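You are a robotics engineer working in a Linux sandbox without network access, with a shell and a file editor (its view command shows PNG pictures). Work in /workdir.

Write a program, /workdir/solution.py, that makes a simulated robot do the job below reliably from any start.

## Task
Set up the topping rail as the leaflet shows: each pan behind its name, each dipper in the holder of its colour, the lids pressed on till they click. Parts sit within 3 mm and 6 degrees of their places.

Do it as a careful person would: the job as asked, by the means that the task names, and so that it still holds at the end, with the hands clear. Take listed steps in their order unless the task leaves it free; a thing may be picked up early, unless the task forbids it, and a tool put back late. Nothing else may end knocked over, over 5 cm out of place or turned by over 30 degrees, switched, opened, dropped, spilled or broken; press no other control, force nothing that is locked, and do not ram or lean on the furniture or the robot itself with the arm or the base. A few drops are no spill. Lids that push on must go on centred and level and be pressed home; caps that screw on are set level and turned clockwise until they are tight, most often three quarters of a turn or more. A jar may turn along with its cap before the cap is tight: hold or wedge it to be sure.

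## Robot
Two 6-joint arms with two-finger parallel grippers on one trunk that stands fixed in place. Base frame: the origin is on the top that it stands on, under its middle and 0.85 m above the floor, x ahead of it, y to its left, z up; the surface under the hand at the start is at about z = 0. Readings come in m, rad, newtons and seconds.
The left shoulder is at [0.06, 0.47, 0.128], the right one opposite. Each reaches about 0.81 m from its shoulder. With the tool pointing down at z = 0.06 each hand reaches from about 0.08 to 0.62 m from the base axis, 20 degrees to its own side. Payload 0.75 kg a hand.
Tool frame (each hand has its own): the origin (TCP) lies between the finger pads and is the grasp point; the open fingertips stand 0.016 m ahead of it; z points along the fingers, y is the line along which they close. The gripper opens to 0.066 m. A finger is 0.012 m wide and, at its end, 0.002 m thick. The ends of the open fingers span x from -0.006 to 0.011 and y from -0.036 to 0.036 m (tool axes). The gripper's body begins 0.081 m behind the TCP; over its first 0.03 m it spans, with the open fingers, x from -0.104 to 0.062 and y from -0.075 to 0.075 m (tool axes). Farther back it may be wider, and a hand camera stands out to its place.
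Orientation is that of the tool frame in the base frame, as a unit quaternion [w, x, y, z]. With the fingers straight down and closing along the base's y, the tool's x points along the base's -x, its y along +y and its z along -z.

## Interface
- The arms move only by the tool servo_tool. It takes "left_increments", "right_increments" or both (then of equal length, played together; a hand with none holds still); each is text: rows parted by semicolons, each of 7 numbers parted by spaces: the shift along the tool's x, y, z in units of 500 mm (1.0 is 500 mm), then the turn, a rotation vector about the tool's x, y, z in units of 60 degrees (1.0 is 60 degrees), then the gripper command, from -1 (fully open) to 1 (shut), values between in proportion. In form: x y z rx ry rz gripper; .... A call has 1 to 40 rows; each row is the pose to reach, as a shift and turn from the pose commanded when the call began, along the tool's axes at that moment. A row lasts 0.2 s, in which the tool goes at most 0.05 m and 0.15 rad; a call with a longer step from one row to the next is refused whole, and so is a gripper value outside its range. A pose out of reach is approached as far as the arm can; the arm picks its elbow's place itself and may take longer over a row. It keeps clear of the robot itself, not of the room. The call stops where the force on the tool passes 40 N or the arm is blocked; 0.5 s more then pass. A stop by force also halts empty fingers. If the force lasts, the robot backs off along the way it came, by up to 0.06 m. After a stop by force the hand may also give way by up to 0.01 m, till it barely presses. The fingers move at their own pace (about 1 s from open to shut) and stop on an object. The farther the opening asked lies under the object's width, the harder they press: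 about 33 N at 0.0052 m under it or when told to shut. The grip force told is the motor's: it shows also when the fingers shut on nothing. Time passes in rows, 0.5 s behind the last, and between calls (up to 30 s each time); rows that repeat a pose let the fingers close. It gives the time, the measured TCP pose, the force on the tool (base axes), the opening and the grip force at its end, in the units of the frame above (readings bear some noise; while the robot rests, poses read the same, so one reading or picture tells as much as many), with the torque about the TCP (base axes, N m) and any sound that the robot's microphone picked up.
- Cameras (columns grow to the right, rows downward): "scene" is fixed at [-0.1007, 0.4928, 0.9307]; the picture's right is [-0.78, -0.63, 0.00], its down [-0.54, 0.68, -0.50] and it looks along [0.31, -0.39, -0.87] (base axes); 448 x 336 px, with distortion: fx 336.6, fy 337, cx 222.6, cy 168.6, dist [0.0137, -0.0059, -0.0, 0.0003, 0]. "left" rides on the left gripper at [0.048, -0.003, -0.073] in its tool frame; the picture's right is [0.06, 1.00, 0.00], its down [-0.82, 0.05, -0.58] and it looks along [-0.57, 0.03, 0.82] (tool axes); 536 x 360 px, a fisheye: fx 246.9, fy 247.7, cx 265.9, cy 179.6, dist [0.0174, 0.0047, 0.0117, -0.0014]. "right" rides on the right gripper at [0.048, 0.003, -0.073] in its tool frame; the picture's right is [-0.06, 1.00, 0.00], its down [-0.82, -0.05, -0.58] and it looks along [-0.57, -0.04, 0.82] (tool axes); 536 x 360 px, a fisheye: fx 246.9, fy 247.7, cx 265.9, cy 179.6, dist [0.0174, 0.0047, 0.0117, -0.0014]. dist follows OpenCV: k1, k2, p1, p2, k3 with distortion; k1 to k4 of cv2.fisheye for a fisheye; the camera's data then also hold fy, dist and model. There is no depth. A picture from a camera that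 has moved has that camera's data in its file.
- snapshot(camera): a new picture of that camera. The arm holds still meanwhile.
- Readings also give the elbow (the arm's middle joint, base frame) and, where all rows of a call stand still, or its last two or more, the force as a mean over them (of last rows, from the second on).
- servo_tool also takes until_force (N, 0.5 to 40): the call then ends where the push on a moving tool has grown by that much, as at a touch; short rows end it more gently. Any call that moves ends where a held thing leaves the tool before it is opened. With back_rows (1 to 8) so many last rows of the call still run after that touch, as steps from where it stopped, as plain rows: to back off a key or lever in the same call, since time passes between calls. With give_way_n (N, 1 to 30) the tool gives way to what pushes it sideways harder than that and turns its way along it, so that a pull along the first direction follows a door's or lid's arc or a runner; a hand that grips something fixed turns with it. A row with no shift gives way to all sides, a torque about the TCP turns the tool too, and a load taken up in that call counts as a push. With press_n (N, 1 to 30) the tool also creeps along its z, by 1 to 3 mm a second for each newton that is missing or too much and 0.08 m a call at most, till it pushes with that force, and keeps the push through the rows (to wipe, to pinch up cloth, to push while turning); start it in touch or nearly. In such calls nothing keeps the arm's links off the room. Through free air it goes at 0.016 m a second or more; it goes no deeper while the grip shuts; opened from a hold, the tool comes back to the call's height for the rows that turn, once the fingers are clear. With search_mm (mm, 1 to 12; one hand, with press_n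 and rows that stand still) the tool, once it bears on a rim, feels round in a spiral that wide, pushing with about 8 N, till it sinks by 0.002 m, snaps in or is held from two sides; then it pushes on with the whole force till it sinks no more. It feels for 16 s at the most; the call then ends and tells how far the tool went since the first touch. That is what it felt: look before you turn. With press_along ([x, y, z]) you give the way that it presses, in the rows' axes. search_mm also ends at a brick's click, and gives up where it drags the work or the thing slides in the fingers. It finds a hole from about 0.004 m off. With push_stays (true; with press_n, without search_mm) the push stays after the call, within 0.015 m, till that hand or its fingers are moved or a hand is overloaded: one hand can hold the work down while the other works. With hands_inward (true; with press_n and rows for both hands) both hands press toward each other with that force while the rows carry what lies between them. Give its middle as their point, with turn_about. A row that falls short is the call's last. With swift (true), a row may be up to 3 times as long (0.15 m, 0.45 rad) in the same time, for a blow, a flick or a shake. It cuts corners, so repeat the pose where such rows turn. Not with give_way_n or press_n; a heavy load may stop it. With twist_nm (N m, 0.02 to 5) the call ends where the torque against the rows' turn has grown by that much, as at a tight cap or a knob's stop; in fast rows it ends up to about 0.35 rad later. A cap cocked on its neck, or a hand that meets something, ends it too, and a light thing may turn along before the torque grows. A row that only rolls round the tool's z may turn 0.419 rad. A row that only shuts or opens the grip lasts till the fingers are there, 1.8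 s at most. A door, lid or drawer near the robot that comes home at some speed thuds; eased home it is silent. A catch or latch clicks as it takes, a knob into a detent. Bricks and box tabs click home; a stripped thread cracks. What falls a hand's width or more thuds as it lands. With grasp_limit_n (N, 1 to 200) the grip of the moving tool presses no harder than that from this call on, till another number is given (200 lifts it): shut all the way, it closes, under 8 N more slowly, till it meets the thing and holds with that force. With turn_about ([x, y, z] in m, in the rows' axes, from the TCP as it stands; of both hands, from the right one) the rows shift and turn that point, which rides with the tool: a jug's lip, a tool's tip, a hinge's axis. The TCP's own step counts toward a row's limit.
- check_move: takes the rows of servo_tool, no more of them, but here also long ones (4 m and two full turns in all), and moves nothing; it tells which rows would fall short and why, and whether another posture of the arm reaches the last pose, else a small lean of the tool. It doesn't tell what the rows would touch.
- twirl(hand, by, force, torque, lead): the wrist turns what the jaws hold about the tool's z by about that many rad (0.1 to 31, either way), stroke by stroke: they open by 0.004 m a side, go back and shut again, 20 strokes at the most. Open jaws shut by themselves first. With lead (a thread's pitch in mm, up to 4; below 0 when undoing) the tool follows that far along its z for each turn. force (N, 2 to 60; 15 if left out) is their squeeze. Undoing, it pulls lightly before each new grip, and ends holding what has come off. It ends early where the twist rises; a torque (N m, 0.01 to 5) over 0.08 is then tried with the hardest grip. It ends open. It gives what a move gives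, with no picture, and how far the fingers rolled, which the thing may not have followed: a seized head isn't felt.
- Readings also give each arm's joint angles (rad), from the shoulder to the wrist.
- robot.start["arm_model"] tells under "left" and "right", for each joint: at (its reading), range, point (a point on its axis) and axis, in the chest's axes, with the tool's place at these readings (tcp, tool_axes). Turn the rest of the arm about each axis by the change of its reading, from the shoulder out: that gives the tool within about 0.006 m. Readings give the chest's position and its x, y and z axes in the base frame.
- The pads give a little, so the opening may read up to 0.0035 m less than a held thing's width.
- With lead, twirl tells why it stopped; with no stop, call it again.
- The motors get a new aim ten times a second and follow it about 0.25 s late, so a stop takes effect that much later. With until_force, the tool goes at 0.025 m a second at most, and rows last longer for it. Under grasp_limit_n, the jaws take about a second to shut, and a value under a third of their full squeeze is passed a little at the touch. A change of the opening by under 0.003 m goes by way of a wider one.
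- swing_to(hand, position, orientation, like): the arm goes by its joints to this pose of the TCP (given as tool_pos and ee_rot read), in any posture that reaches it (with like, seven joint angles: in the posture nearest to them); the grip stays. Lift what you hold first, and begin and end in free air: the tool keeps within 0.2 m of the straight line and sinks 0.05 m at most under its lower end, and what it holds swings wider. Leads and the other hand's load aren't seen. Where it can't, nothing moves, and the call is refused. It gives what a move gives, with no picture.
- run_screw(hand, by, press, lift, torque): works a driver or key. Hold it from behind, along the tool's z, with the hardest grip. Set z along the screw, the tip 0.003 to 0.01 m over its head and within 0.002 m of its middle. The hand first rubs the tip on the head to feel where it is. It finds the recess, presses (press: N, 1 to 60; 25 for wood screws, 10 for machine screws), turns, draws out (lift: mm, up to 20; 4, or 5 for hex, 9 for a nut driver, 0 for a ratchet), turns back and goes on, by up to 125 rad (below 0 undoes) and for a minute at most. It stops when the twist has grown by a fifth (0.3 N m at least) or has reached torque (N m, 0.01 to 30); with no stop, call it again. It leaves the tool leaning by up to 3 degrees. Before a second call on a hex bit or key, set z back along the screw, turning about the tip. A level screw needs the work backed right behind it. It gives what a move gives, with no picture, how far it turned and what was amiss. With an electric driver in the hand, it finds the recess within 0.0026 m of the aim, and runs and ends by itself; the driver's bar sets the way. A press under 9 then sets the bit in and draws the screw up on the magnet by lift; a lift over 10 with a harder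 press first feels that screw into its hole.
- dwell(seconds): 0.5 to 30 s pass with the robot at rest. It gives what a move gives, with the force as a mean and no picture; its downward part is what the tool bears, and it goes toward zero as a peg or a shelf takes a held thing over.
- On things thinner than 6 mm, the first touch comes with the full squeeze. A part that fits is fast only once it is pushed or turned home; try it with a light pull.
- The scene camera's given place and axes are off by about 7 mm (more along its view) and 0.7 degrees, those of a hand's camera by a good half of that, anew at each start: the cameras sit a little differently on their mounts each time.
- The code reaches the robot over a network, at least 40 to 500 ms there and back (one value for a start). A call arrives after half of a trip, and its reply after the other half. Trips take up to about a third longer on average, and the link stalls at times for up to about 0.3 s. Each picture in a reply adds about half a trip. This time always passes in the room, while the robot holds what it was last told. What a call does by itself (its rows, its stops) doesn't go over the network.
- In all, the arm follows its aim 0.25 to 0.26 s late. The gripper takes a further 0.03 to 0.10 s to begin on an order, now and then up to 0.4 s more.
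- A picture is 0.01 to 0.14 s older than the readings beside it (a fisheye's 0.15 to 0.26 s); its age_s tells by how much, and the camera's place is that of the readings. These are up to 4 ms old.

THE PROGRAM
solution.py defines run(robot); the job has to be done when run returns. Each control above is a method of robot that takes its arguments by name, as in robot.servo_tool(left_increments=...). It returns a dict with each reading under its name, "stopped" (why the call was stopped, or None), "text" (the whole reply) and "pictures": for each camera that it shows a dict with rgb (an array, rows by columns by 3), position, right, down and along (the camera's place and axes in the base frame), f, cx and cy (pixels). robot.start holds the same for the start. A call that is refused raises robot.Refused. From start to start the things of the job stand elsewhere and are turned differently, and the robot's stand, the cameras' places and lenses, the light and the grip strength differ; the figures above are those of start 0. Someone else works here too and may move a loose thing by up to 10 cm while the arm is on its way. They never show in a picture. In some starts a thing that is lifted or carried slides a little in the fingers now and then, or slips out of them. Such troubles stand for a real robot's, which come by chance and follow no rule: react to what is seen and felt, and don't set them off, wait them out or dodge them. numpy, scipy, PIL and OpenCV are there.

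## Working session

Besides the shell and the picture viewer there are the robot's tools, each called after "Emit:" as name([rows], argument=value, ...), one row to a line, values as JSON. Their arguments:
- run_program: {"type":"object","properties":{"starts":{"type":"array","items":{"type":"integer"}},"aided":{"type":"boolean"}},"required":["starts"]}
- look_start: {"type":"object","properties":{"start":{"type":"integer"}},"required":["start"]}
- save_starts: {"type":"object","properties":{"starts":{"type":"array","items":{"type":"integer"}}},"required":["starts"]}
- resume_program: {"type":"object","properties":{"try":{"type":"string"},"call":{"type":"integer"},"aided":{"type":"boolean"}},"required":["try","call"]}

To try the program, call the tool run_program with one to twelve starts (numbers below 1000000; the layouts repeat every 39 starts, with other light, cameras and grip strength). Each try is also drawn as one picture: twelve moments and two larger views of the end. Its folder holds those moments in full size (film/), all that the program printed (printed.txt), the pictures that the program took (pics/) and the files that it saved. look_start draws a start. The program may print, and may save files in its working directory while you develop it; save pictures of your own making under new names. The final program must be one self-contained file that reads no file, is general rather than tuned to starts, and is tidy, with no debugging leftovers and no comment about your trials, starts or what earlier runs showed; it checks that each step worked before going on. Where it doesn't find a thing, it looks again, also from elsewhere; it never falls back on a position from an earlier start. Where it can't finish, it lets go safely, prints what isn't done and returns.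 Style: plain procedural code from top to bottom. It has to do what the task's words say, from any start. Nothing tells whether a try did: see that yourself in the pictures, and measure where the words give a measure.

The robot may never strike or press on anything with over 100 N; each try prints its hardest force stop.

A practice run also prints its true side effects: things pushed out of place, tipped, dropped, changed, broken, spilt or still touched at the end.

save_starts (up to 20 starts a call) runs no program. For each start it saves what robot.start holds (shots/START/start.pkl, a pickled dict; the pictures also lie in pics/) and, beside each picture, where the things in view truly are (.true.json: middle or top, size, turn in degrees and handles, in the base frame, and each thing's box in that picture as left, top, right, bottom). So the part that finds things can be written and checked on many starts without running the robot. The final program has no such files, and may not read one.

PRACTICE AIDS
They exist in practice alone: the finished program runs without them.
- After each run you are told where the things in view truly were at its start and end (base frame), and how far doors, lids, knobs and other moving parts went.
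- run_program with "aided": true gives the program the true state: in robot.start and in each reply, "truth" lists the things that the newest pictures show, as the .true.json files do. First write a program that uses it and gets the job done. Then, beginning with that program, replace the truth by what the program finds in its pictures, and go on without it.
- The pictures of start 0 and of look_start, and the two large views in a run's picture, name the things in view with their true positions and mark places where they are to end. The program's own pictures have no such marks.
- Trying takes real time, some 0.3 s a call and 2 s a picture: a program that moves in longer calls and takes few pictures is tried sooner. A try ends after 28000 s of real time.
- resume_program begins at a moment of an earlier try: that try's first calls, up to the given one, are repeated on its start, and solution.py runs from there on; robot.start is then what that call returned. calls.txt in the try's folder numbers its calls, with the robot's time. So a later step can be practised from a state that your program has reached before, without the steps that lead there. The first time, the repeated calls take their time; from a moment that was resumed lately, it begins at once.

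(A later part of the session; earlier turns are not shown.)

```bash
cd /workdir; ls; wc -l src/*.py; ls runs 2>/dev/null | tail -20
```

```text
P0.pkl
ba.py
ba0.pkl
ba1.pkl
ba1.py
bardata.py
bart.py
bd0.pkl
bd1.pkl
body.py
body2.pkl
body3.py
body4.py
body5.py
build.py
cal.pkl
cal0.py
capt.py
capv.py
chg.py
data.py
dbgway.py
ed.py
errs.pkl
exp1.py
exp2.py
exp3.py
exp4.py
exp5.py
exp6.py
explib.py
fin.py
fr.py
harness.py
holderr.py
jl.py
kin.py
kincal0.py
kincal1.py
kincal2.py
leaf.py
lib.py
lidshift.py
mont.py
movetest.py
mv.py
p0.txt
p1.txt
packs.py
partfit.py
pics
plantest.py
railfit.py
runs
shots
show.py
slid.py
solution.py
src
src_ba
src_v1
src_v2
src_v3
src_v4
src_v5
start0
summ.py
t.py
tr.py
up.py
v
vis.py
x1.py
x2.py
x3.py
x4.py
   72 src/a_base.py
   73 src/b_arm.py
  196 src/c_shapes.py
  181 src/d_see.py
   65 src/e_find.py
  322 src/f_move.py
  288 src/g_survey.py
  197 src/h_plan.py
  342 src/i_work.py
  201 src/j_run.py
 1937 total
021_start130
021_start132
021_start134
021_start135
021_start138
021_start139
021_start140
022_start123
023_start141
023_start142
023_start143
023_start144
023_start146
023_start148
023_start149
023_start150
023_start151
023_start152
023_start153
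023_start154
```

```bash
cd /workdir; cat src/a_base.py src/b_arm.py src/c_shapes.py
```

```text
from itertools import islice, product

import cv2
import numpy as np
from scipy.optimize import linear_sum_assignment
from scipy.spatial.transform import Rotation

HANDS = ("left", "right")
SIDE, OTHER = {"left": 1.0, "right": -1.0}, {"left": "right", "right": "left"}
UP = np.array([0.0, 0.0, 1.0])


# ---------------------------------------------------------------- poses (4 x 4 matrices)

def pose(place=(0.0, 0.0, 0.0), turn=None):
    T = np.eye(4)
    T[:3, 3] = place
    if turn is not None:
        T[:3, :3] = turn
    return T


def spin(axis, angle):
    """Rotation matrix about axis 0, 1 or 2."""
    c, s = np.cos(angle), np.sin(angle)
    i, j = (axis + 1) % 3, (axis + 2) % 3
    R = np.eye(3)
    R[i, i], R[i, j], R[j, i], R[j, j] = c, -s, s, c
    return R


def flat(x, y, z, yaw=0.0):
    return pose((x, y, z), spin(2, yaw))


def inverse(T):
    return pose(-T[:3, :3].T @ T[:3, 3], T[:3, :3].T)


def carry(T, points):
    return np.asarray(points) @ T[:3, :3].T + T[:3, 3]


def nudged(T, step):
    """T shifted by step[:3] and turned about its own origin by step[3:], in the outer axes."""
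    return pose(T[:3, 3] + step[:3], Rotation.from_rotvec(step[3:]).as_matrix() @ T[:3, :3])


def gap(A, B):
    """The step that takes B to A."""
    return np.r_[A[:3, 3] - B[:3, 3], Rotation.from_matrix(A[:3, :3] @ B[:3, :3].T).as_rotvec()]


def raised(T, height):
    return pose(T[:3, 3] + height * UP, T[:3, :3])


def yaw_of(T):
    return np.arctan2(T[1, 0] - T[0, 1], T[0, 0] + T[1, 1])


def tilt_of(T):
    return np.arccos(np.clip(T[2, 2], -1, 1))


def unit(v):
    return v / (np.linalg.norm(v, axis=-1, keepdims=True) + 1e-12)


def pointing(yaw, lean=0.0, bank=0.0):
    """Tool axes: fingers down, the camera facing along yaw, the fingers leaning that way by lean."""
    return spin(2, yaw) @ np.diag([-1.0, 1.0, -1.0]) @ spin(1, -lean) @ spin(0, bank)
# ---------------------------------------------------------------- the arms
# An arm's errors are 17 numbers: six joint offsets, the camera's step on its mount (six),
# and the shift (three) and tilt (two) of the arm's foot.

SHOULDER = {hand: np.array([0.06, 0.47 * SIDE[hand], 0.128]) for hand in HANDS}
UPPER_ARM, FOREARM, WRIST_TO_TCP = np.array([0.05955, 0.0, 0.3]), 0.3, 0.1998
JOINT_LOW = np.array([-3.054, -1.815, 0.035, -3.054, -1.832, -3.054])
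JOINT_HIGH = np.array([3.054, 1.221, 3.106, 3.054, 2.199, 3.054])
ERROR_SIZES = np.array([15, 6, 5, 50, 40, 40, 4, 3.5, 5, 5, 5, 3, 6, 3, 1, 4, 7]) * 1e-3
MOUNT = {hand: pose((0.0479, -0.003 * SIDE[hand], -0.073),
                    spin(2, -0.0605 * SIDE[hand]) @ spin(1, -0.6126) @ spin(2, np.pi / 2)) for hand in HANDS}


def elbow_and_tool(hand, joints):
    turn = -SIDE[hand]
    upper = spin(2, turn * joints[0]) @ spin(1, joints[1])
    fore = upper @ spin(1, joints[2])
    axes = fore @ spin(2, turn * joints[3]) @ spin(1, joints[4]) @ spin(2, turn * joints[5])
    elbow = SHOULDER[hand] + upper @ UPPER_ARM
    return elbow, pose(elbow + FOREARM * fore[:, 2] + WRIST_TO_TCP * axes[:, 2], axes)


def tool_at(hand, joints):
    return elbow_and_tool(hand, joints)[1]


def joints_at(hand, T):
    """Elbow-up joint angles for a tool pose; the arm is straight where the pose is out of reach."""
    turn, upper = -SIDE[hand], np.linalg.norm(UPPER_ARM)
    wrist = T[:3, 3] - WRIST_TO_TCP * T[:3, 2] - SHOULDER[hand]
    bend = np.arccos(np.clip((wrist @ wrist - upper ** 2 - FOREARM ** 2) / (2 * upper * FOREARM), -1, 1))
    crank, waist = np.arctan2(UPPER_ARM[0], UPPER_ARM[2]), np.arctan2(wrist[1], wrist[0])
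    shoulder = (np.arctan2(np.hypot(*wrist[:2]), wrist[2]) - crank
                - np.arctan2(FOREARM * np.sin(bend), upper + FOREARM * np.cos(bend)))
    M = (spin(2, waist) @ spin(1, shoulder + bend + crank)).T @ T[:3, :3]
    return np.array([turn * waist, shoulder, bend + crank, turn * np.arctan2(M[1, 2], M[0, 2]),
                     np.arccos(np.clip(M[2, 2], -1, 1)), turn * np.arctan2(M[2, 1], -M[2, 0])])


def footing(hand, errors):
    return nudged(pose(SHOULDER[hand]), np.r_[errors[12:], 0]) @ pose(-SHOULDER[hand])


def true_tool(hand, joints, errors):
    return footing(hand, errors) @ tool_at(hand, joints + errors[:6])


def true_mount(hand, errors):
    return nudged(MOUNT[hand], errors[6:12])


def true_camera(hand, joints, errors):
    return true_tool(hand, joints, errors) @ true_mount(hand, errors)


def motor_joints(hand, T, errors):
    """What the motors have to read for the tool to be truly at T."""
    return joints_at(hand, inverse(footing(hand, errors)) @ T) - errors[:6]


# A finger's cross sections: z, least x, greatest x, inner y and outer y (from the tip's inner face).
FINGER = np.array([[0.016, -0.0035, 0.0085, 0.0003, 0.002], [0.0, -0.009, 0.012, 0.0018, 0.0085],
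                   [-0.02, -0.016, 0.016, 0.0038, 0.018], [-0.03, -0.02, 0.02, 0.0048, 0.022],
                   [-0.05, -0.028, 0.029, 0.0068, 0.026], [-0.075, -0.028, 0.029, 0.0075, 0.026]])
FINGERTIP, WIDEST = 0.016, 0.066


def finger_points(opening, side, levels=14):
    z = np.linspace(FINGERTIP, FINGER[-1, 0], levels)
    x0, x1, y0, y1 = (np.interp(-z, -FINGER[:, 0], FINGER[:, k]) for k in (1, 2, 3, 4))
    return np.vstack([np.c_[x, side * (opening / 2 + y), z] for x in (x0, (x0 + x1) / 2, x1) for y in (y0, y1)])




# ---------------------------------------------------------------- shapes
# A shape's edges are rows of: point, direction, the normals of the two faces that meet there
# (zero on see-through things), the edge's rounding, and 1 where it shows only as an outline.

def edge_rows(points, along, first=(0, 0, 0), second=(0, 0, 0), rounding=0.0, outline_only=0):
    n = len(points)
    vectors = [np.broadcast_to(np.asarray(v, float), (n, 3)) for v in (points, along, first, second)]
    return np.c_[np.hstack(vectors), np.full(n, rounding), np.full(n, outline_only)]


def line(a, b, step=0.004, **faces):
    a, b = np.array(a, float), np.array(b, float)
    n = max(2, int(round(np.linalg.norm(b - a) / step)))
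    return edge_rows(a + (b - a) * (np.arange(n)[:, None] + 0.5) / n, unit(b - a), **faces)


def circle(x, y, z, radius, cap=0, wall=0, outline_only=0, n=24):
    """cap and wall give the signs of the flat face's and the round face's normals."""
    angle = (np.arange(n) + 0.5) * 2 * np.pi / n
    out = np.c_[np.cos(angle), np.sin(angle), np.zeros(n)]
    return edge_rows([x, y, z] + radius * out, np.cross(UP, out), cap * UP, wall * out, 0.0, outline_only)


def rounded_frame(a, b, radius, z, step=0.004):
    rows = []
    for k in range(4):
        R = spin(2, k * np.pi / 2)
        u, v = (a, b) if k % 2 == 0 else (b, a)
        rows.append(line(R @ [u, radius - v, z], R @ [u, v - radius, z], step))
        rows.append(circle(*(R @ [u - radius, v - radius, z]), radius, n=12)[3 * k:3 * k + 3])
    return np.vstack(rows)


def box_edges(low, high, rounding=0.0, step=0.004, outline_only=0):
    ends, rows = (np.array(low) + rounding, np.array(high) - rounding), []
    for k in range(3):
        i, j = (k + 1) % 3, (k + 2) % 3
        for u in (0, 1):
            for v in (0, 1):
                a, b = ends[0].copy(), ends[1].copy()
                a[i] = b[i] = ends[u][i]
                a[j] = b[j] = ends[v][j]
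                rows.append(line(a, b, np.broadcast_to(step, 3)[k], first=np.eye(3)[i] * (2 * u - 1), second=np.eye(3)[j] * (2 * v - 1),
                                 rounding=rounding, outline_only=outline_only))
    return np.vstack(rows)


def bevelled_edges(low, high, bevel, step):
    """The edges of a box on which each face meets a bevel."""
    rows, sharp = [], box_edges(low + bevel, high - bevel, 0.0, step)
    points, along, first, second = (sharp[:, k:k + 3] for k in (0, 3, 6, 9))
    for face in (first, second):
        rows.append(edge_rows(points + bevel * face, along, face, unit(first + second)))
    return np.vstack(rows)


def patch(half_x, half_y, z, x=0.0, y=0.0, count=(4, 5)):
    u, v = np.meshgrid(np.linspace(-half_x, half_x, count[0]), np.linspace(-half_y, half_y, count[1]))
    return np.c_[x + u.ravel(), y + v.ravel(), np.full(u.size, z)]


def box(half_x, half_y, bottom, top, x=0.0, y=0.0):
    return np.array([x - half_x, y - half_y, bottom]), np.array([x + half_x, y + half_y, top])


def shell(low, high, step=0.016):
    axes = [np.linspace(a, b, max(2, int(np.ceil((b - a) / step)) + 1)) for a, b in zip(low, high)]
    grid = np.stack(np.meshgrid(*axes), -1).reshape(-1, 3)
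    return grid[((grid == low) | (grid == high)).any(1)]


# The rail's frame: x runs along it from the black holder to the red one, y from the holders to the well.
RIM, FLOOR, LEDGE, WELL_Y, HOLDER_Y, POCKET_X, POCKET_FLOOR = 0.085, 0.006, 0.022, 0.0273, -0.0602, 0.045, 0.071
SLOT_X = {"black": -0.09, "yellow": 0.0, "red": 0.09}
PACK_X, PAN_SEAT, LID_SEAT = 0.0626, 0.0355, 0.0465
FLANGE, PLATE, GRIP_Y = 0.0525, 0.008, 0.0174


def rail_shape():
    end, inner_end, wall, inner_wall, front = 0.1404, 0.1287, 0.0606, 0.0485, -0.0882
    rows = [line([-end, front, z], [end, front, z], 0.009) for z in (0, LEDGE)]
    rows.append(line([-end, WELL_Y + wall, 0], [end, WELL_Y + wall, 0], 0.012))
    for s in (-1, 1):
        outside, inside, lip = WELL_Y + s * wall, WELL_Y + s * inner_wall, WELL_Y + s * 0.0574
        rows += [line([-end, outside, RIM], [end, outside, RIM], 0.005),
                 line([-inner_end, inside, FLOOR], [inner_end, inside, FLOOR], 0.012),
                 line([s * end, WELL_Y - wall, RIM], [s * end, WELL_Y + wall, RIM], 0.005),
                 line([s * inner_end, WELL_Y - inner_wall, RIM], [s * inner_end, WELL_Y + inner_wall, RIM], 0.005),
                 line([s * inner_end, WELL_Y - inner_wall, FLOOR], [s * inner_end, WELL_Y + inner_wall, FLOOR], 0.01),
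                 line([s * end, front, LEDGE], [s * end, WELL_Y - wall, LEDGE], 0.007),
                 line([s * end, front, 0], [s * end, WELL_Y + wall, 0], 0.012),
                 line([s * end, WELL_Y - wall, LEDGE], [s * end, WELL_Y - wall, RIM], 0.008),
                 line([s * end, WELL_Y + wall, 0], [s * end, WELL_Y + wall, RIM], 0.01)]
        stops = [-inner_end, -POCKET_X - 0.0075, -POCKET_X + 0.0075, POCKET_X - 0.0075, POCKET_X + 0.0075, inner_end]
        for k in range(5):
            y = lip if k % 2 else inside
            rows.append(line([stops[k], y, RIM], [stops[k + 1], y, RIM], 0.005))
        rows += [line([x, inside, RIM], [x, lip, RIM], 0.003) for x in stops[1:5]]
    for x in SLOT_X.values():
        rows += [circle(x, HOLDER_Y, z, radius, cap, side, 1)
                 for z, cap in ((0.034, 1), (LEDGE, -1)) for radius, side in ((0.024, 1), (0.021, -1))]
    walls = [box(end, (wall - inner_wall) / 2, 0, RIM, y=WELL_Y + s * (wall + inner_wall) / 2) for s in (-1, 1)]
    walls += [box((end - inner_end) / 2, wall, 0, RIM, s * (end + inner_end) / 2, WELL_Y) for s in (-1, 1)]
    walls += [box(end, 0.0275, 0, LEDGE, y=-0.0607), box(end, wall, 0, FLOOR, y=WELL_Y)]
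    edges = np.vstack(rows)
    marks = [("edge", edges[edges[:, 2] == z][::3], weight) for z, weight in ((RIM, 1.0), (LEDGE, 0.5))]
    marks += [(colour, circle(SLOT_X[colour], HOLDER_Y, 0.027, 0.0225, n=12), 0.2) for colour in ("red", "yellow")]
    return {"edges": edges, "opaque": walls, "solid": walls + [box(0.115, 0.024, 0, 0.034, y=HOLDER_Y)], "marks": marks}


def leaflet_shape():
    """An easel: the origin is the middle of the sheet's lower edge, and it leans back along y."""
    corners = np.array([[-0.21, 0.135, 0.265], [-0.21, 0, 0], [0.21, 0, 0], [0.21, 0.135, 0.265]])
    fronts = np.r_[np.arange(0, 0.08, 0.008), 0.08, 0.1, 0.12, 0.14]
    steps = [box(0.212, 0.1 - y / 2, 0, 1.97 * back, y=0.1 + y / 2) for y, back in zip(fronts, fronts[1:])]
    sheet = np.vstack([patch(0.2, 0, z, y=z / 1.97, count=(12, 1)) for z in (0.012, 0.055)])
    beside = np.vstack([patch(0.2, 0, 0.012, y=-0.02, count=(8, 1)), patch(0.228, 0.01, 0.012, count=(2, 4))])
    return {"edges": np.vstack([line(a, b, 0.008) for a, b in zip(corners, corners[1:])]), "opaque": steps[2::2],
            "solid": steps, "marks": [("edge", line(corners[1], corners[2], 0.012), 0.6), ("paper", sheet, 0.6),
                                      ("paper", beside, -0.5)]}


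def pack_shape():
    body, cap = box(0.0545, 0.0268, 0, 0.022), box(0.003, 0.006, 0.005, 0.017, 0.057)
    return {"edges": box_edges(*body, 0.004, outline_only=1), "opaque": [box(0.052, 0.024, 0.002, 0.02)],
            "solid": [body, cap],
            "marks": [("edge", rounded_frame(0.054, 0.026, 0.004, 0.019, 0.008), 0.3),
                      ("blue", patch(0.049, 0.022, 0.019, count=(7, 4)), 0.8),
                      ("blue", rounded_frame(0.066, 0.039, 0.01, 0.019, 0.02), -0.5)]}


def bar_shape():
    body = box(0.007, 0.057, 0, 0.014)
    sides = [np.vstack([line([x, -0.057, z], [x, 0.057, z], 0.008) for x in (-0.007, 0.007)]) for z in (0, 0.012)]
    ends = np.vstack([line([-0.006, y, 0.012], [0.006, y, 0.012]) for y in (-0.057, 0.057)])
    beyond = np.vstack([line([x, s * 0.065, 0.012], [x, s * 0.085, 0.012], 0.007)
                        for x in (-0.007, 0.007) for s in (-1, 1)])
    middle = patch(0.002, 0.05, 0.012, count=(2, 6))
    return {"edges": bevelled_edges(*body, 0.0008, (0.0016, 0.005, 0.004)), "opaque": [box(0.0064, 0.0564, 0.0006, 0.0134)], "solid": [body],
            "marks": [("edge", sides[0], 0.4), ("edge", sides[1], 0.8), ("edge", ends, 0.3), ("edge", beyond, -0.5),
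                      ("green", middle, -0.5), ("blue", middle, -0.5)]}


def pan_shape(colour):
    flange, food = (0.0443, 0.0543, 0.014, FLANGE), (0.0314, 0.0414, 0.0065, 0.03)
    return {"edges": np.vstack([rounded_frame(*flange), rounded_frame(*food)]),
            "opaque": [box(0.029, 0.039, 0.003, 0.026)], "solid": [box(0.0443, 0.0543, 0, 0.053)],
            "marks": [("edge", rounded_frame(*flange, 0.01), 0.4), ("edge", rounded_frame(*food, 0.01), 0.3),
                      (colour, patch(0.026, 0.036, 0.03, count=(5, 6)), 0.8),
                      (colour, rounded_frame(0.046, 0.056, 0.01, 0.03, 0.02), -0.6)]}


def lid_shape():
    plate, plug, handle = (0.0441, 0.0541, 0.014), (0.0339, 0.0439, 0.008), box(0.0064, 0.0193, PLATE, 0.0273)
    rows = [rounded_frame(*plate, PLATE), rounded_frame(*plug, 0.0058), box_edges(*handle, 0.0003, 0.003)]
    return {"edges": np.vstack(rows), "opaque": [handle], "solid": [box(0.0441, 0.0541, 0, PLATE + 0.001), handle],
            "marks": [("edge", rounded_frame(*plate, PLATE, 0.01), 0.6), ("edge", rounded_frame(*plug, PLATE, 0.01), 0.3),
                      ("edge", rounded_frame(0.0065, 0.0195, 0.001, 0.027, 0.006), 0.3),
                      ("white", patch(0.003, 0.016, 0.027, count=(2, 6)), 0.3),
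                      ("white", rounded_frame(0.022, 0.034, 0.005, 0.027, 0.015), -0.2)]}


def fallen_dipper(colour):
    """The marks of a dipper that lies on the back of its handle, and its pose among them."""
    sides = [line([s * x, a, z], [s * x, b, z], 0.006) for s in (-1, 1)
             for x, a, b, z in ((0.0185, -0.057, -0.028, 0.019), (0.007, -0.022, 0.057, 0.007))]
    around = np.vstack([patch(0.017, 0.017, 0.007, y=0.035, count=(2, 4)), patch(0.004, 0.01, 0.007, y=-0.005, count=(2, 2))])
    marks = [("edge", np.vstack(sides), 0.8), (colour, patch(0.003, 0.017, 0.007, y=0.035, count=(2, 6)), 0.7),
             (colour, around, -0.4)]
    return marks, pose((0, -0.058, 0.0188), spin(0, np.radians(-87.5)))


def dipper_shape(colour):
    grip = box(0.0076, 0.005, 0.0712, 0.1153, y=GRIP_Y)
    rows = [circle(0, 0, 0.0297, 0.0183, 1, 1), circle(0, 0, 0.0005, 0.0188, -1, 1, 1), box_edges(*grip, 0.0022, 0.003, 1)]
    rows += [line([x, GRIP_Y, 0.035], [x, GRIP_Y, 0.068]) for x in (-0.0064, 0.0064)]
    heights = (0.085, 0.105)
    on_grip = np.vstack([patch(0.003, 0.001, z, y=GRIP_Y, count=(3, 2)) for z in heights])
    around = np.vstack([circle(0, GRIP_Y, z, 0.025, n=8) for z in heights])
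    return {"edges": np.vstack(rows), "opaque": [box(0.006, 0.004, 0.073, 0.113, y=GRIP_Y), box(0.013, 0.013, 0, 0.027)],
            "solid": [box(0.019, 0.019, 0, 0.03), box(0.0095, 0.008, 0.03, 0.1153, y=GRIP_Y)],
            "marks": [("edge", circle(0, 0, 0.03, 0.0183), 0.8), (colour, on_grip, 0.7), (colour, around, -0.4)],
            "fallen": [fallen_dipper(colour)]}


SHAPES = {("rail", None): rail_shape(), ("leaflet", None): leaflet_shape(), ("pack", None): pack_shape(),
          ("bar", None): bar_shape(), ("lid", None): lid_shape(),
          **{("pan", colour): pan_shape(colour) for colour in SLOT_X},
          **{("dipper", colour): dipper_shape(colour) for colour in SLOT_X}}
for entry in SHAPES.values():
    entry["hull"] = np.vstack([shell(low, high, 0.02) for low, high in entry["solid"]])
    entry["core"] = np.vstack([shell(0.8 * low + 0.2 * high, 0.2 * low + 0.8 * high, 0.02) for low, high in entry["solid"]])
```

```bash
cd /workdir; cat src/d_see.py src/e_find.py
```

```text
# ---------------------------------------------------------------- pictures

SLOPE_UNIT = 0.01


def to_pixels(view, camera, points):
    X = (points - camera[:3, 3]) @ camera[:3, :3]
    r = np.hypot(X[..., 0], X[..., 1]) + 1e-12
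    angle = np.arctan2(r, X[..., 2])
    scale = angle * np.polyval(view["bend"], np.minimum(angle, 1.3) ** 2) / r
    return view["middle"] + view["focal"] * X[..., :2] * scale[..., None]


def look_up(image, pixels):
    shape = pixels.shape[:-1]
    found = cv2.remap(image, pixels.reshape(shape[0], -1, 2).astype(np.float32), None, cv2.INTER_LINEAR)
    return found.reshape(shape + image.shape[2:])


def soft_step(values, low, high):
    return np.clip((values - low) / (high - low), 0, 1)


def colour_maps(rgb):
    """How well each pixel fits each colour, from 0 to 1."""
    r, g, b = cv2.split(cv2.GaussianBlur(rgb.astype(np.float32), (0, 0), 1.0))
    light = (r + g + b) / 3
    total = 3 * light + 15
    red = soft_step((r - g - np.abs(g - b)) / total, 0.02, 0.09)
    plain = 1 - soft_step(np.ptp([r, g, b], axis=0) / total, 0.07, 0.12)
    return {"red": red, "yellow": soft_step((g - b - 2 * np.maximum(g - r, 0)) / total, 0.07, 0.15) * (1 - red),
            "blue": soft_step((b - r) / total, 0.12, 0.22), "green": soft_step((g - np.maximum(r, b)) / total, 0.03, 0.08),
            "black": soft_step(-light, -52, -32) * (1 - red), "white": soft_step(light, 110, 160) * plain,
            "paper": soft_step(light, 95, 130) * soft_step((r - b) / total, -0.02, 0.0)}


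def softened(rgb):
    return cv2.GaussianBlur(16 * np.sqrt(rgb.astype(np.float32) + 8), (0, 0), 0.7)


def make_view(picture, hand, opening, errors):
    """A hand camera's picture with its lens, the motors' angles, its slopes and the part clear of the fingers."""
    left, _, right = np.linalg.svd(np.c_[picture["right"], picture["down"], picture["along"]])
    rgb = np.asarray(picture["rgb"])
    view = {"hand": hand, "joints": joints_at(hand, pose(picture["position"], left @ right) @ inverse(MOUNT[hand])),
            "bend": np.r_[picture["dist"][::-1], 1], "middle": np.array([picture["cx"], picture["cy"]]),
            "focal": np.array([picture["f"], picture["fy"]]), "rgb": rgb}
    rows, columns = np.indices(rgb.shape[:2])
    hidden = (np.hypot(columns - picture["cx"], rows - picture["cy"]) > 1.1 * picture["f"]).astype(np.uint8)
    for side in (-1, 1):
        outline = to_pixels(view, true_mount(hand, errors), finger_points(opening, side))
        cv2.fillConvexPoly(hidden, cv2.convexHull(np.round(outline).astype(np.int32)), 1)
    view["clear"] = 1 - cv2.dilate(hidden, np.ones((7, 7), np.uint8)).astype(np.float32)
    slopes = [cv2.Sobel(softened(rgb), cv2.CV_32F, 1 - k, k, scale=0.125) for k in (0, 1)]
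    view["slopes"] = [np.round(slope / SLOPE_UNIT).astype(np.int16) for slope in slopes]
    view["grain"] = 0.5 * np.median(np.sqrt((slopes[0] ** 2).mean(2))[view["clear"] > 0])
    view["camera"] = true_camera(hand, view["joints"], errors)
    return view


def shadowed(eye, points, solids):
    """Which points lie behind one of the boxes (pose, low corner, high corner), seen from eye."""
    hit = np.zeros(len(points), bool)
    for T, low, high in solids:
        start = (eye - T[:3, 3]) @ T[:3, :3]
        way = (points - eye) @ T[:3, :3] + 1e-12
        a, b = (np.array(low) + 4e-4 - start) / way, (np.array(high) - 4e-4 - start) / way
        enter, leave = np.minimum(a, b).max(1), np.maximum(a, b).min(1)
        hit |= (enter < leave) & (enter < 1) & (leave > 0)
    return hit


def solids_of(shape, T):
    return [(T, low, high) for low, high in shape["opaque"]]


def visible_edges(view, shape, T, others):
    """The edge points that a view shows: places, pixels, pixel normals, and pixels moved per step of T."""
    rows, camera, eye = shape["edges"], view["camera"], view["camera"][:3, 3]
    points = carry(T, rows[:, :3])
    along, first, second = (rows[:, k:k + 3] @ T[:3, :3].T for k in (3, 6, 9))
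    sight = unit(eye - points)
    front1, front2 = (first * sight).sum(1) >= 0, (second * sight).sum(1) >= 0
    outline = front1 != front2
    side = unit(np.cross(along, sight))
    side *= np.sign((side * (first + second)).sum(1))[:, None]
    points = points + rows[:, 12:13] * np.where(outline[:, None], side, unit(first + second))
    keep = (outline | front1 & (rows[:, 13] == 0)) & (np.abs((along * sight).sum(1)) < 0.96)
    pixels = to_pixels(view, camera, points)
    keep &= look_up(view["clear"], pixels[:, None])[:, 0] > 0.99
    keep &= ~shadowed(eye, points, solids_of(shape, T) + others)
    points, pixels, along = points[keep], pixels[keep], along[keep]
    motion = (to_pixels(view, camera, points[:, None] + 1e-5 * np.eye(3)) - pixels[:, None]) / 1e-5
    tangent = unit(np.einsum("ni,nij->nj", along, motion))
    normal = np.c_[tangent[:, 1], -tangent[:, 0]]
    gain = np.einsum("nij,nj->ni", motion, normal)
    return points, pixels, normal, np.c_[gain, np.cross(points - T[:3, 3], gain)]


def edge_peaks(view, pixels, normal, reach):
    """Offsets (pixels along the normal) and strengths of the strongest edges near each point."""
    steps, count = np.arange(-reach, reach + 1), np.arange(len(pixels))[:, None]
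    tangent = np.c_[-normal[:, 1], normal[:, 0]]
    grid = (pixels[:, None, None] + steps[None, :, None, None] * normal[:, None, None]
            + np.arange(-2, 3)[None, None, :, None] * tangent[:, None, None])
    slope = sum(look_up(view["slopes"][k], grid).mean(2) * normal[:, k, None, None] for k in (0, 1))
    slope = SLOPE_UNIT * np.sqrt((slope ** 2).mean(2)) * (look_up(view["clear"], grid[:, :, 2]) > 0.5)
    inner = slope[:, 1:-1]
    peaks = np.where((inner > slope[:, :-2]) & (inner >= slope[:, 2:]), inner, 0)
    best = np.argsort(-peaks, 1)[:, :5]
    before, at, after = slope[count, best], slope[count, best + 1], slope[count, best + 2]
    shift = np.clip(0.5 * (before - after) / np.minimum(before - 2 * at + after, -1e-6), -0.5, 0.5)
    return steps[best + 1] + shift, np.maximum(peaks[count, best] - view["grain"], 0)


def matched(offsets, strengths, expected, spread):
    """The offset that each point is drawn to, and its weight (0 to 1)."""
    share = strengths / (strengths + 2) * np.exp(-0.5 * ((offsets - expected[:, None]) / spread) ** 2)
    total = share.sum(1) + 1e-9
    return (share * offsets).sum(1) / total, np.minimum(1, 1.3 * total / (total + 0.3))


def spread_of(across, up, tilt, yaw):
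    """Covariance of a pose's step, from its deviations in m and degrees."""
    return np.diag(np.r_[across, across, up, np.radians([tilt, tilt, yaw])] ** 2)


def likely_poses(views, shape, T, spread, others):
    """A few poses, drawn at random about T, at which many of the shape's edges meet edges of the pictures."""
    draws = np.random.default_rng(0).standard_normal((2000, 6)) * np.linspace(0, 1.5, 2000)[:, None] ** 0.5
    steps, merit = draws @ np.linalg.cholesky(spread).T, 0.0
    turns, count = Rotation.from_rotvec(steps[:, 3:]).as_matrix(), 0
    for view in views:
        points, _, normal, _ = visible_edges(view, shape, T, others)
        if len(points) < 8:
            continue
        pick = slice(None, None, 1 + len(points) * len(views) // 200)
        moved = (points[pick] - T[:3, 3]) @ turns.transpose(0, 2, 1) + T[:3, 3] + steps[:, None, :3]
        pixels = to_pixels(view, view["camera"], moved)
        slope = sum(look_up(cv2.GaussianBlur(view["slopes"][k], (0, 0), 2.0), pixels) * normal[pick, k, None]
                    for k in (0, 1))
        slope = SLOPE_UNIT * np.sqrt((slope ** 2).mean(2))
        merit = merit + (slope / (slope + 1.5) * look_up(view["clear"], pixels)).sum(1)
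        count += pixels.shape[1]
    best = np.argsort(-merit / max(count, 1) + 0.002 * (draws ** 2).sum(1))[:4]
    return [nudged(T, steps[k]) for k in best]


def snap_to_edges(views, shape, T, prior, spread, others, widths):
    """Draws T onto the pictures' edges. Gives the pose, its information matrix and the share of matched points."""
    stiffness, information, share = np.linalg.inv(spread), np.zeros((6, 6)), 0.0
    for width in widths:
        found = []
        for view in views:
            _, pixels, normal, gain = visible_edges(view, shape, T, others)
            if len(pixels) >= 8:
                found.append((gain,) + edge_peaks(view, pixels, normal, int(2.5 * width + 2)))
        if not found:
            return T, np.zeros((6, 6)), 0.0
        gain, offsets, strengths = (np.vstack(column) for column in zip(*found))
        step, pull, trust = np.zeros(6), stiffness @ gap(prior, T), 0.3 / width ** 2
        for _ in range(5):
            offset, weight = matched(offsets, strengths, gain @ step, width)
            information = trust * gain.T @ (gain * weight[:, None])
            step = np.linalg.solve(information + stiffness, trust * gain.T @ (weight * offset) + pull)
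        T, share = nudged(T, step), weight.sum() / (len(weight) + 5)
    return T, information, share


def fit(views, shape, T, spread, others=()):
    """The pose near T (within spread) at which the shape best fits the views, as snap_to_edges gives it."""
    others, tries = list(others), []
    for start in [T] + likely_poses(views, shape, T, spread, others):
        found, _, share = snap_to_edges(views, shape, start, T, spread, others, (3.0, 2.0, 1.3))
        step = gap(found, T)
        tries.append((share - 0.003 * step @ np.linalg.solve(spread, step), found))
    return snap_to_edges(views, shape, max(tries, key=lambda t: t[0])[1], T, spread, others, (1.3, 1.0, 1.0))


# ---------------------------------------------------------------- finding things from above
# Pictures are laid onto level planes over the counter; a shape's marks are then slid over these maps.

CELL, DIRECTIONS, MARGIN = 0.002, 12, 125
MAP_X, MAP_Y = np.arange(-0.06, 0.72, CELL), np.arange(-0.76, 0.66, CELL)


def edge_layers(image, grain):
    """Edge strength (0 to 1) of a map for each direction of the edge."""
    dx, dy = (cv2.Sobel(image, cv2.CV_32F, k, 1 - k, scale=0.125) for k in (0, 1))
    xx, xy, yy = (cv2.blur((a * b).mean(2), (3, 3)) for a, b in ((dx, dx), (dx, dy), (dy, dy)))
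    angle = (np.arange(DIRECTIONS, dtype=np.float32) * np.pi / DIRECTIONS)[:, None, None]
    across = np.sqrt(np.abs(xx * np.sin(angle) ** 2 - xy * np.sin(2 * angle) + yy * np.cos(angle) ** 2))
    strength = np.maximum(across - 1.5 * np.roll(across, DIRECTIONS // 2, 0) - 0.5 * grain, 0)
    return strength / (strength + 1.0)


def map_of(views, name, z, others):
    """The mean of the views' edges or of one colour (0 to 255), laid onto the plane at height z."""
    total = np.zeros((DIRECTIONS if name == "edge" else 1, len(MAP_X), len(MAP_Y)), np.float32)
    weights = np.full(total.shape[1:], 0.03, np.float32)
    for view in views:
        eye = view["camera"][:3, 3]
        window = tuple(slice(*np.searchsorted(axis, [at - 0.3, at + 0.3])) for axis, at in zip((MAP_X, MAP_Y), eye))
        points = np.stack(np.broadcast_arrays(MAP_X[window[0], None], MAP_Y[window[1]], z), -1)
        pixels, few = to_pixels(view, view["camera"], points), points[::4, ::4]
        open_to_view = ~shadowed(eye, few.reshape(-1, 3), others).reshape(few.shape[:2])
        weight = look_up(view["clear"], pixels) * cv2.resize(open_to_view.astype(np.float32), points.shape[1::-1])
        weight = cv2.erode(weight, np.ones((3, 3))) * ((eye[2] - z) / np.linalg.norm(points - eye, axis=2)) ** 6
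        if name == "edge":
            layers = edge_layers(look_up(softened(view["rgb"]), pixels), view["grain"])
        else:
            layers = look_up(colour_maps(view["rgb"])[name], pixels)
        total[(slice(None),) + window] += layers * weight
        weights[window] += weight
    layers = [cv2.convertScaleAbs(cv2.GaussianBlur(layer / weights, (0, 0), 0.7), alpha=255) for layer in total]
    return np.pad(layers, ((0, 0), (MARGIN, MARGIN), (MARGIN, MARGIN)))


def candidates(views, marks, others, maps, count, yaws=range(0, 360, 4), level=0.003):
    """The best places for a set of marks, as (merit, pose), best first. maps keeps the maps made so far."""
    best = np.full((len(MAP_X), len(MAP_Y)), -1, np.float32)
    best_yaw = np.zeros_like(best)
    for yaw in np.radians(yaws):
        merit, turn = np.zeros_like(best), spin(2, yaw)
        for name, rows, weight in marks:
            part = np.zeros_like(best)
            for row in rows:
                key = (name, round(row[2] + level, 3))
                if key not in maps:
                    maps[key] = map_of(views, *key, others)
                i, j = MARGIN + np.round((turn @ row[:3])[:2] / CELL).astype(int)
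                layer = round((yaw + np.arctan2(row[4], row[3])) / np.pi * DIRECTIONS) % DIRECTIONS if name == "edge" else 0
                part += maps[key][layer, i:i + len(MAP_X), j:j + len(MAP_Y)]
            merit += part * np.float32(weight / len(rows) / 255)
        best_yaw[merit > best] = yaw
        best = np.maximum(best, merit)
    found = []
    for _ in range(count):
        i, j = np.unravel_index(best.argmax(), best.shape)
        found.append((best[i, j], flat(MAP_X[i], MAP_Y[j], level, best_yaw[i, j])))
        best[np.hypot(MAP_X[:, None] - MAP_X[i], MAP_Y - MAP_Y[j]) < 0.03] = -1
    return found
```

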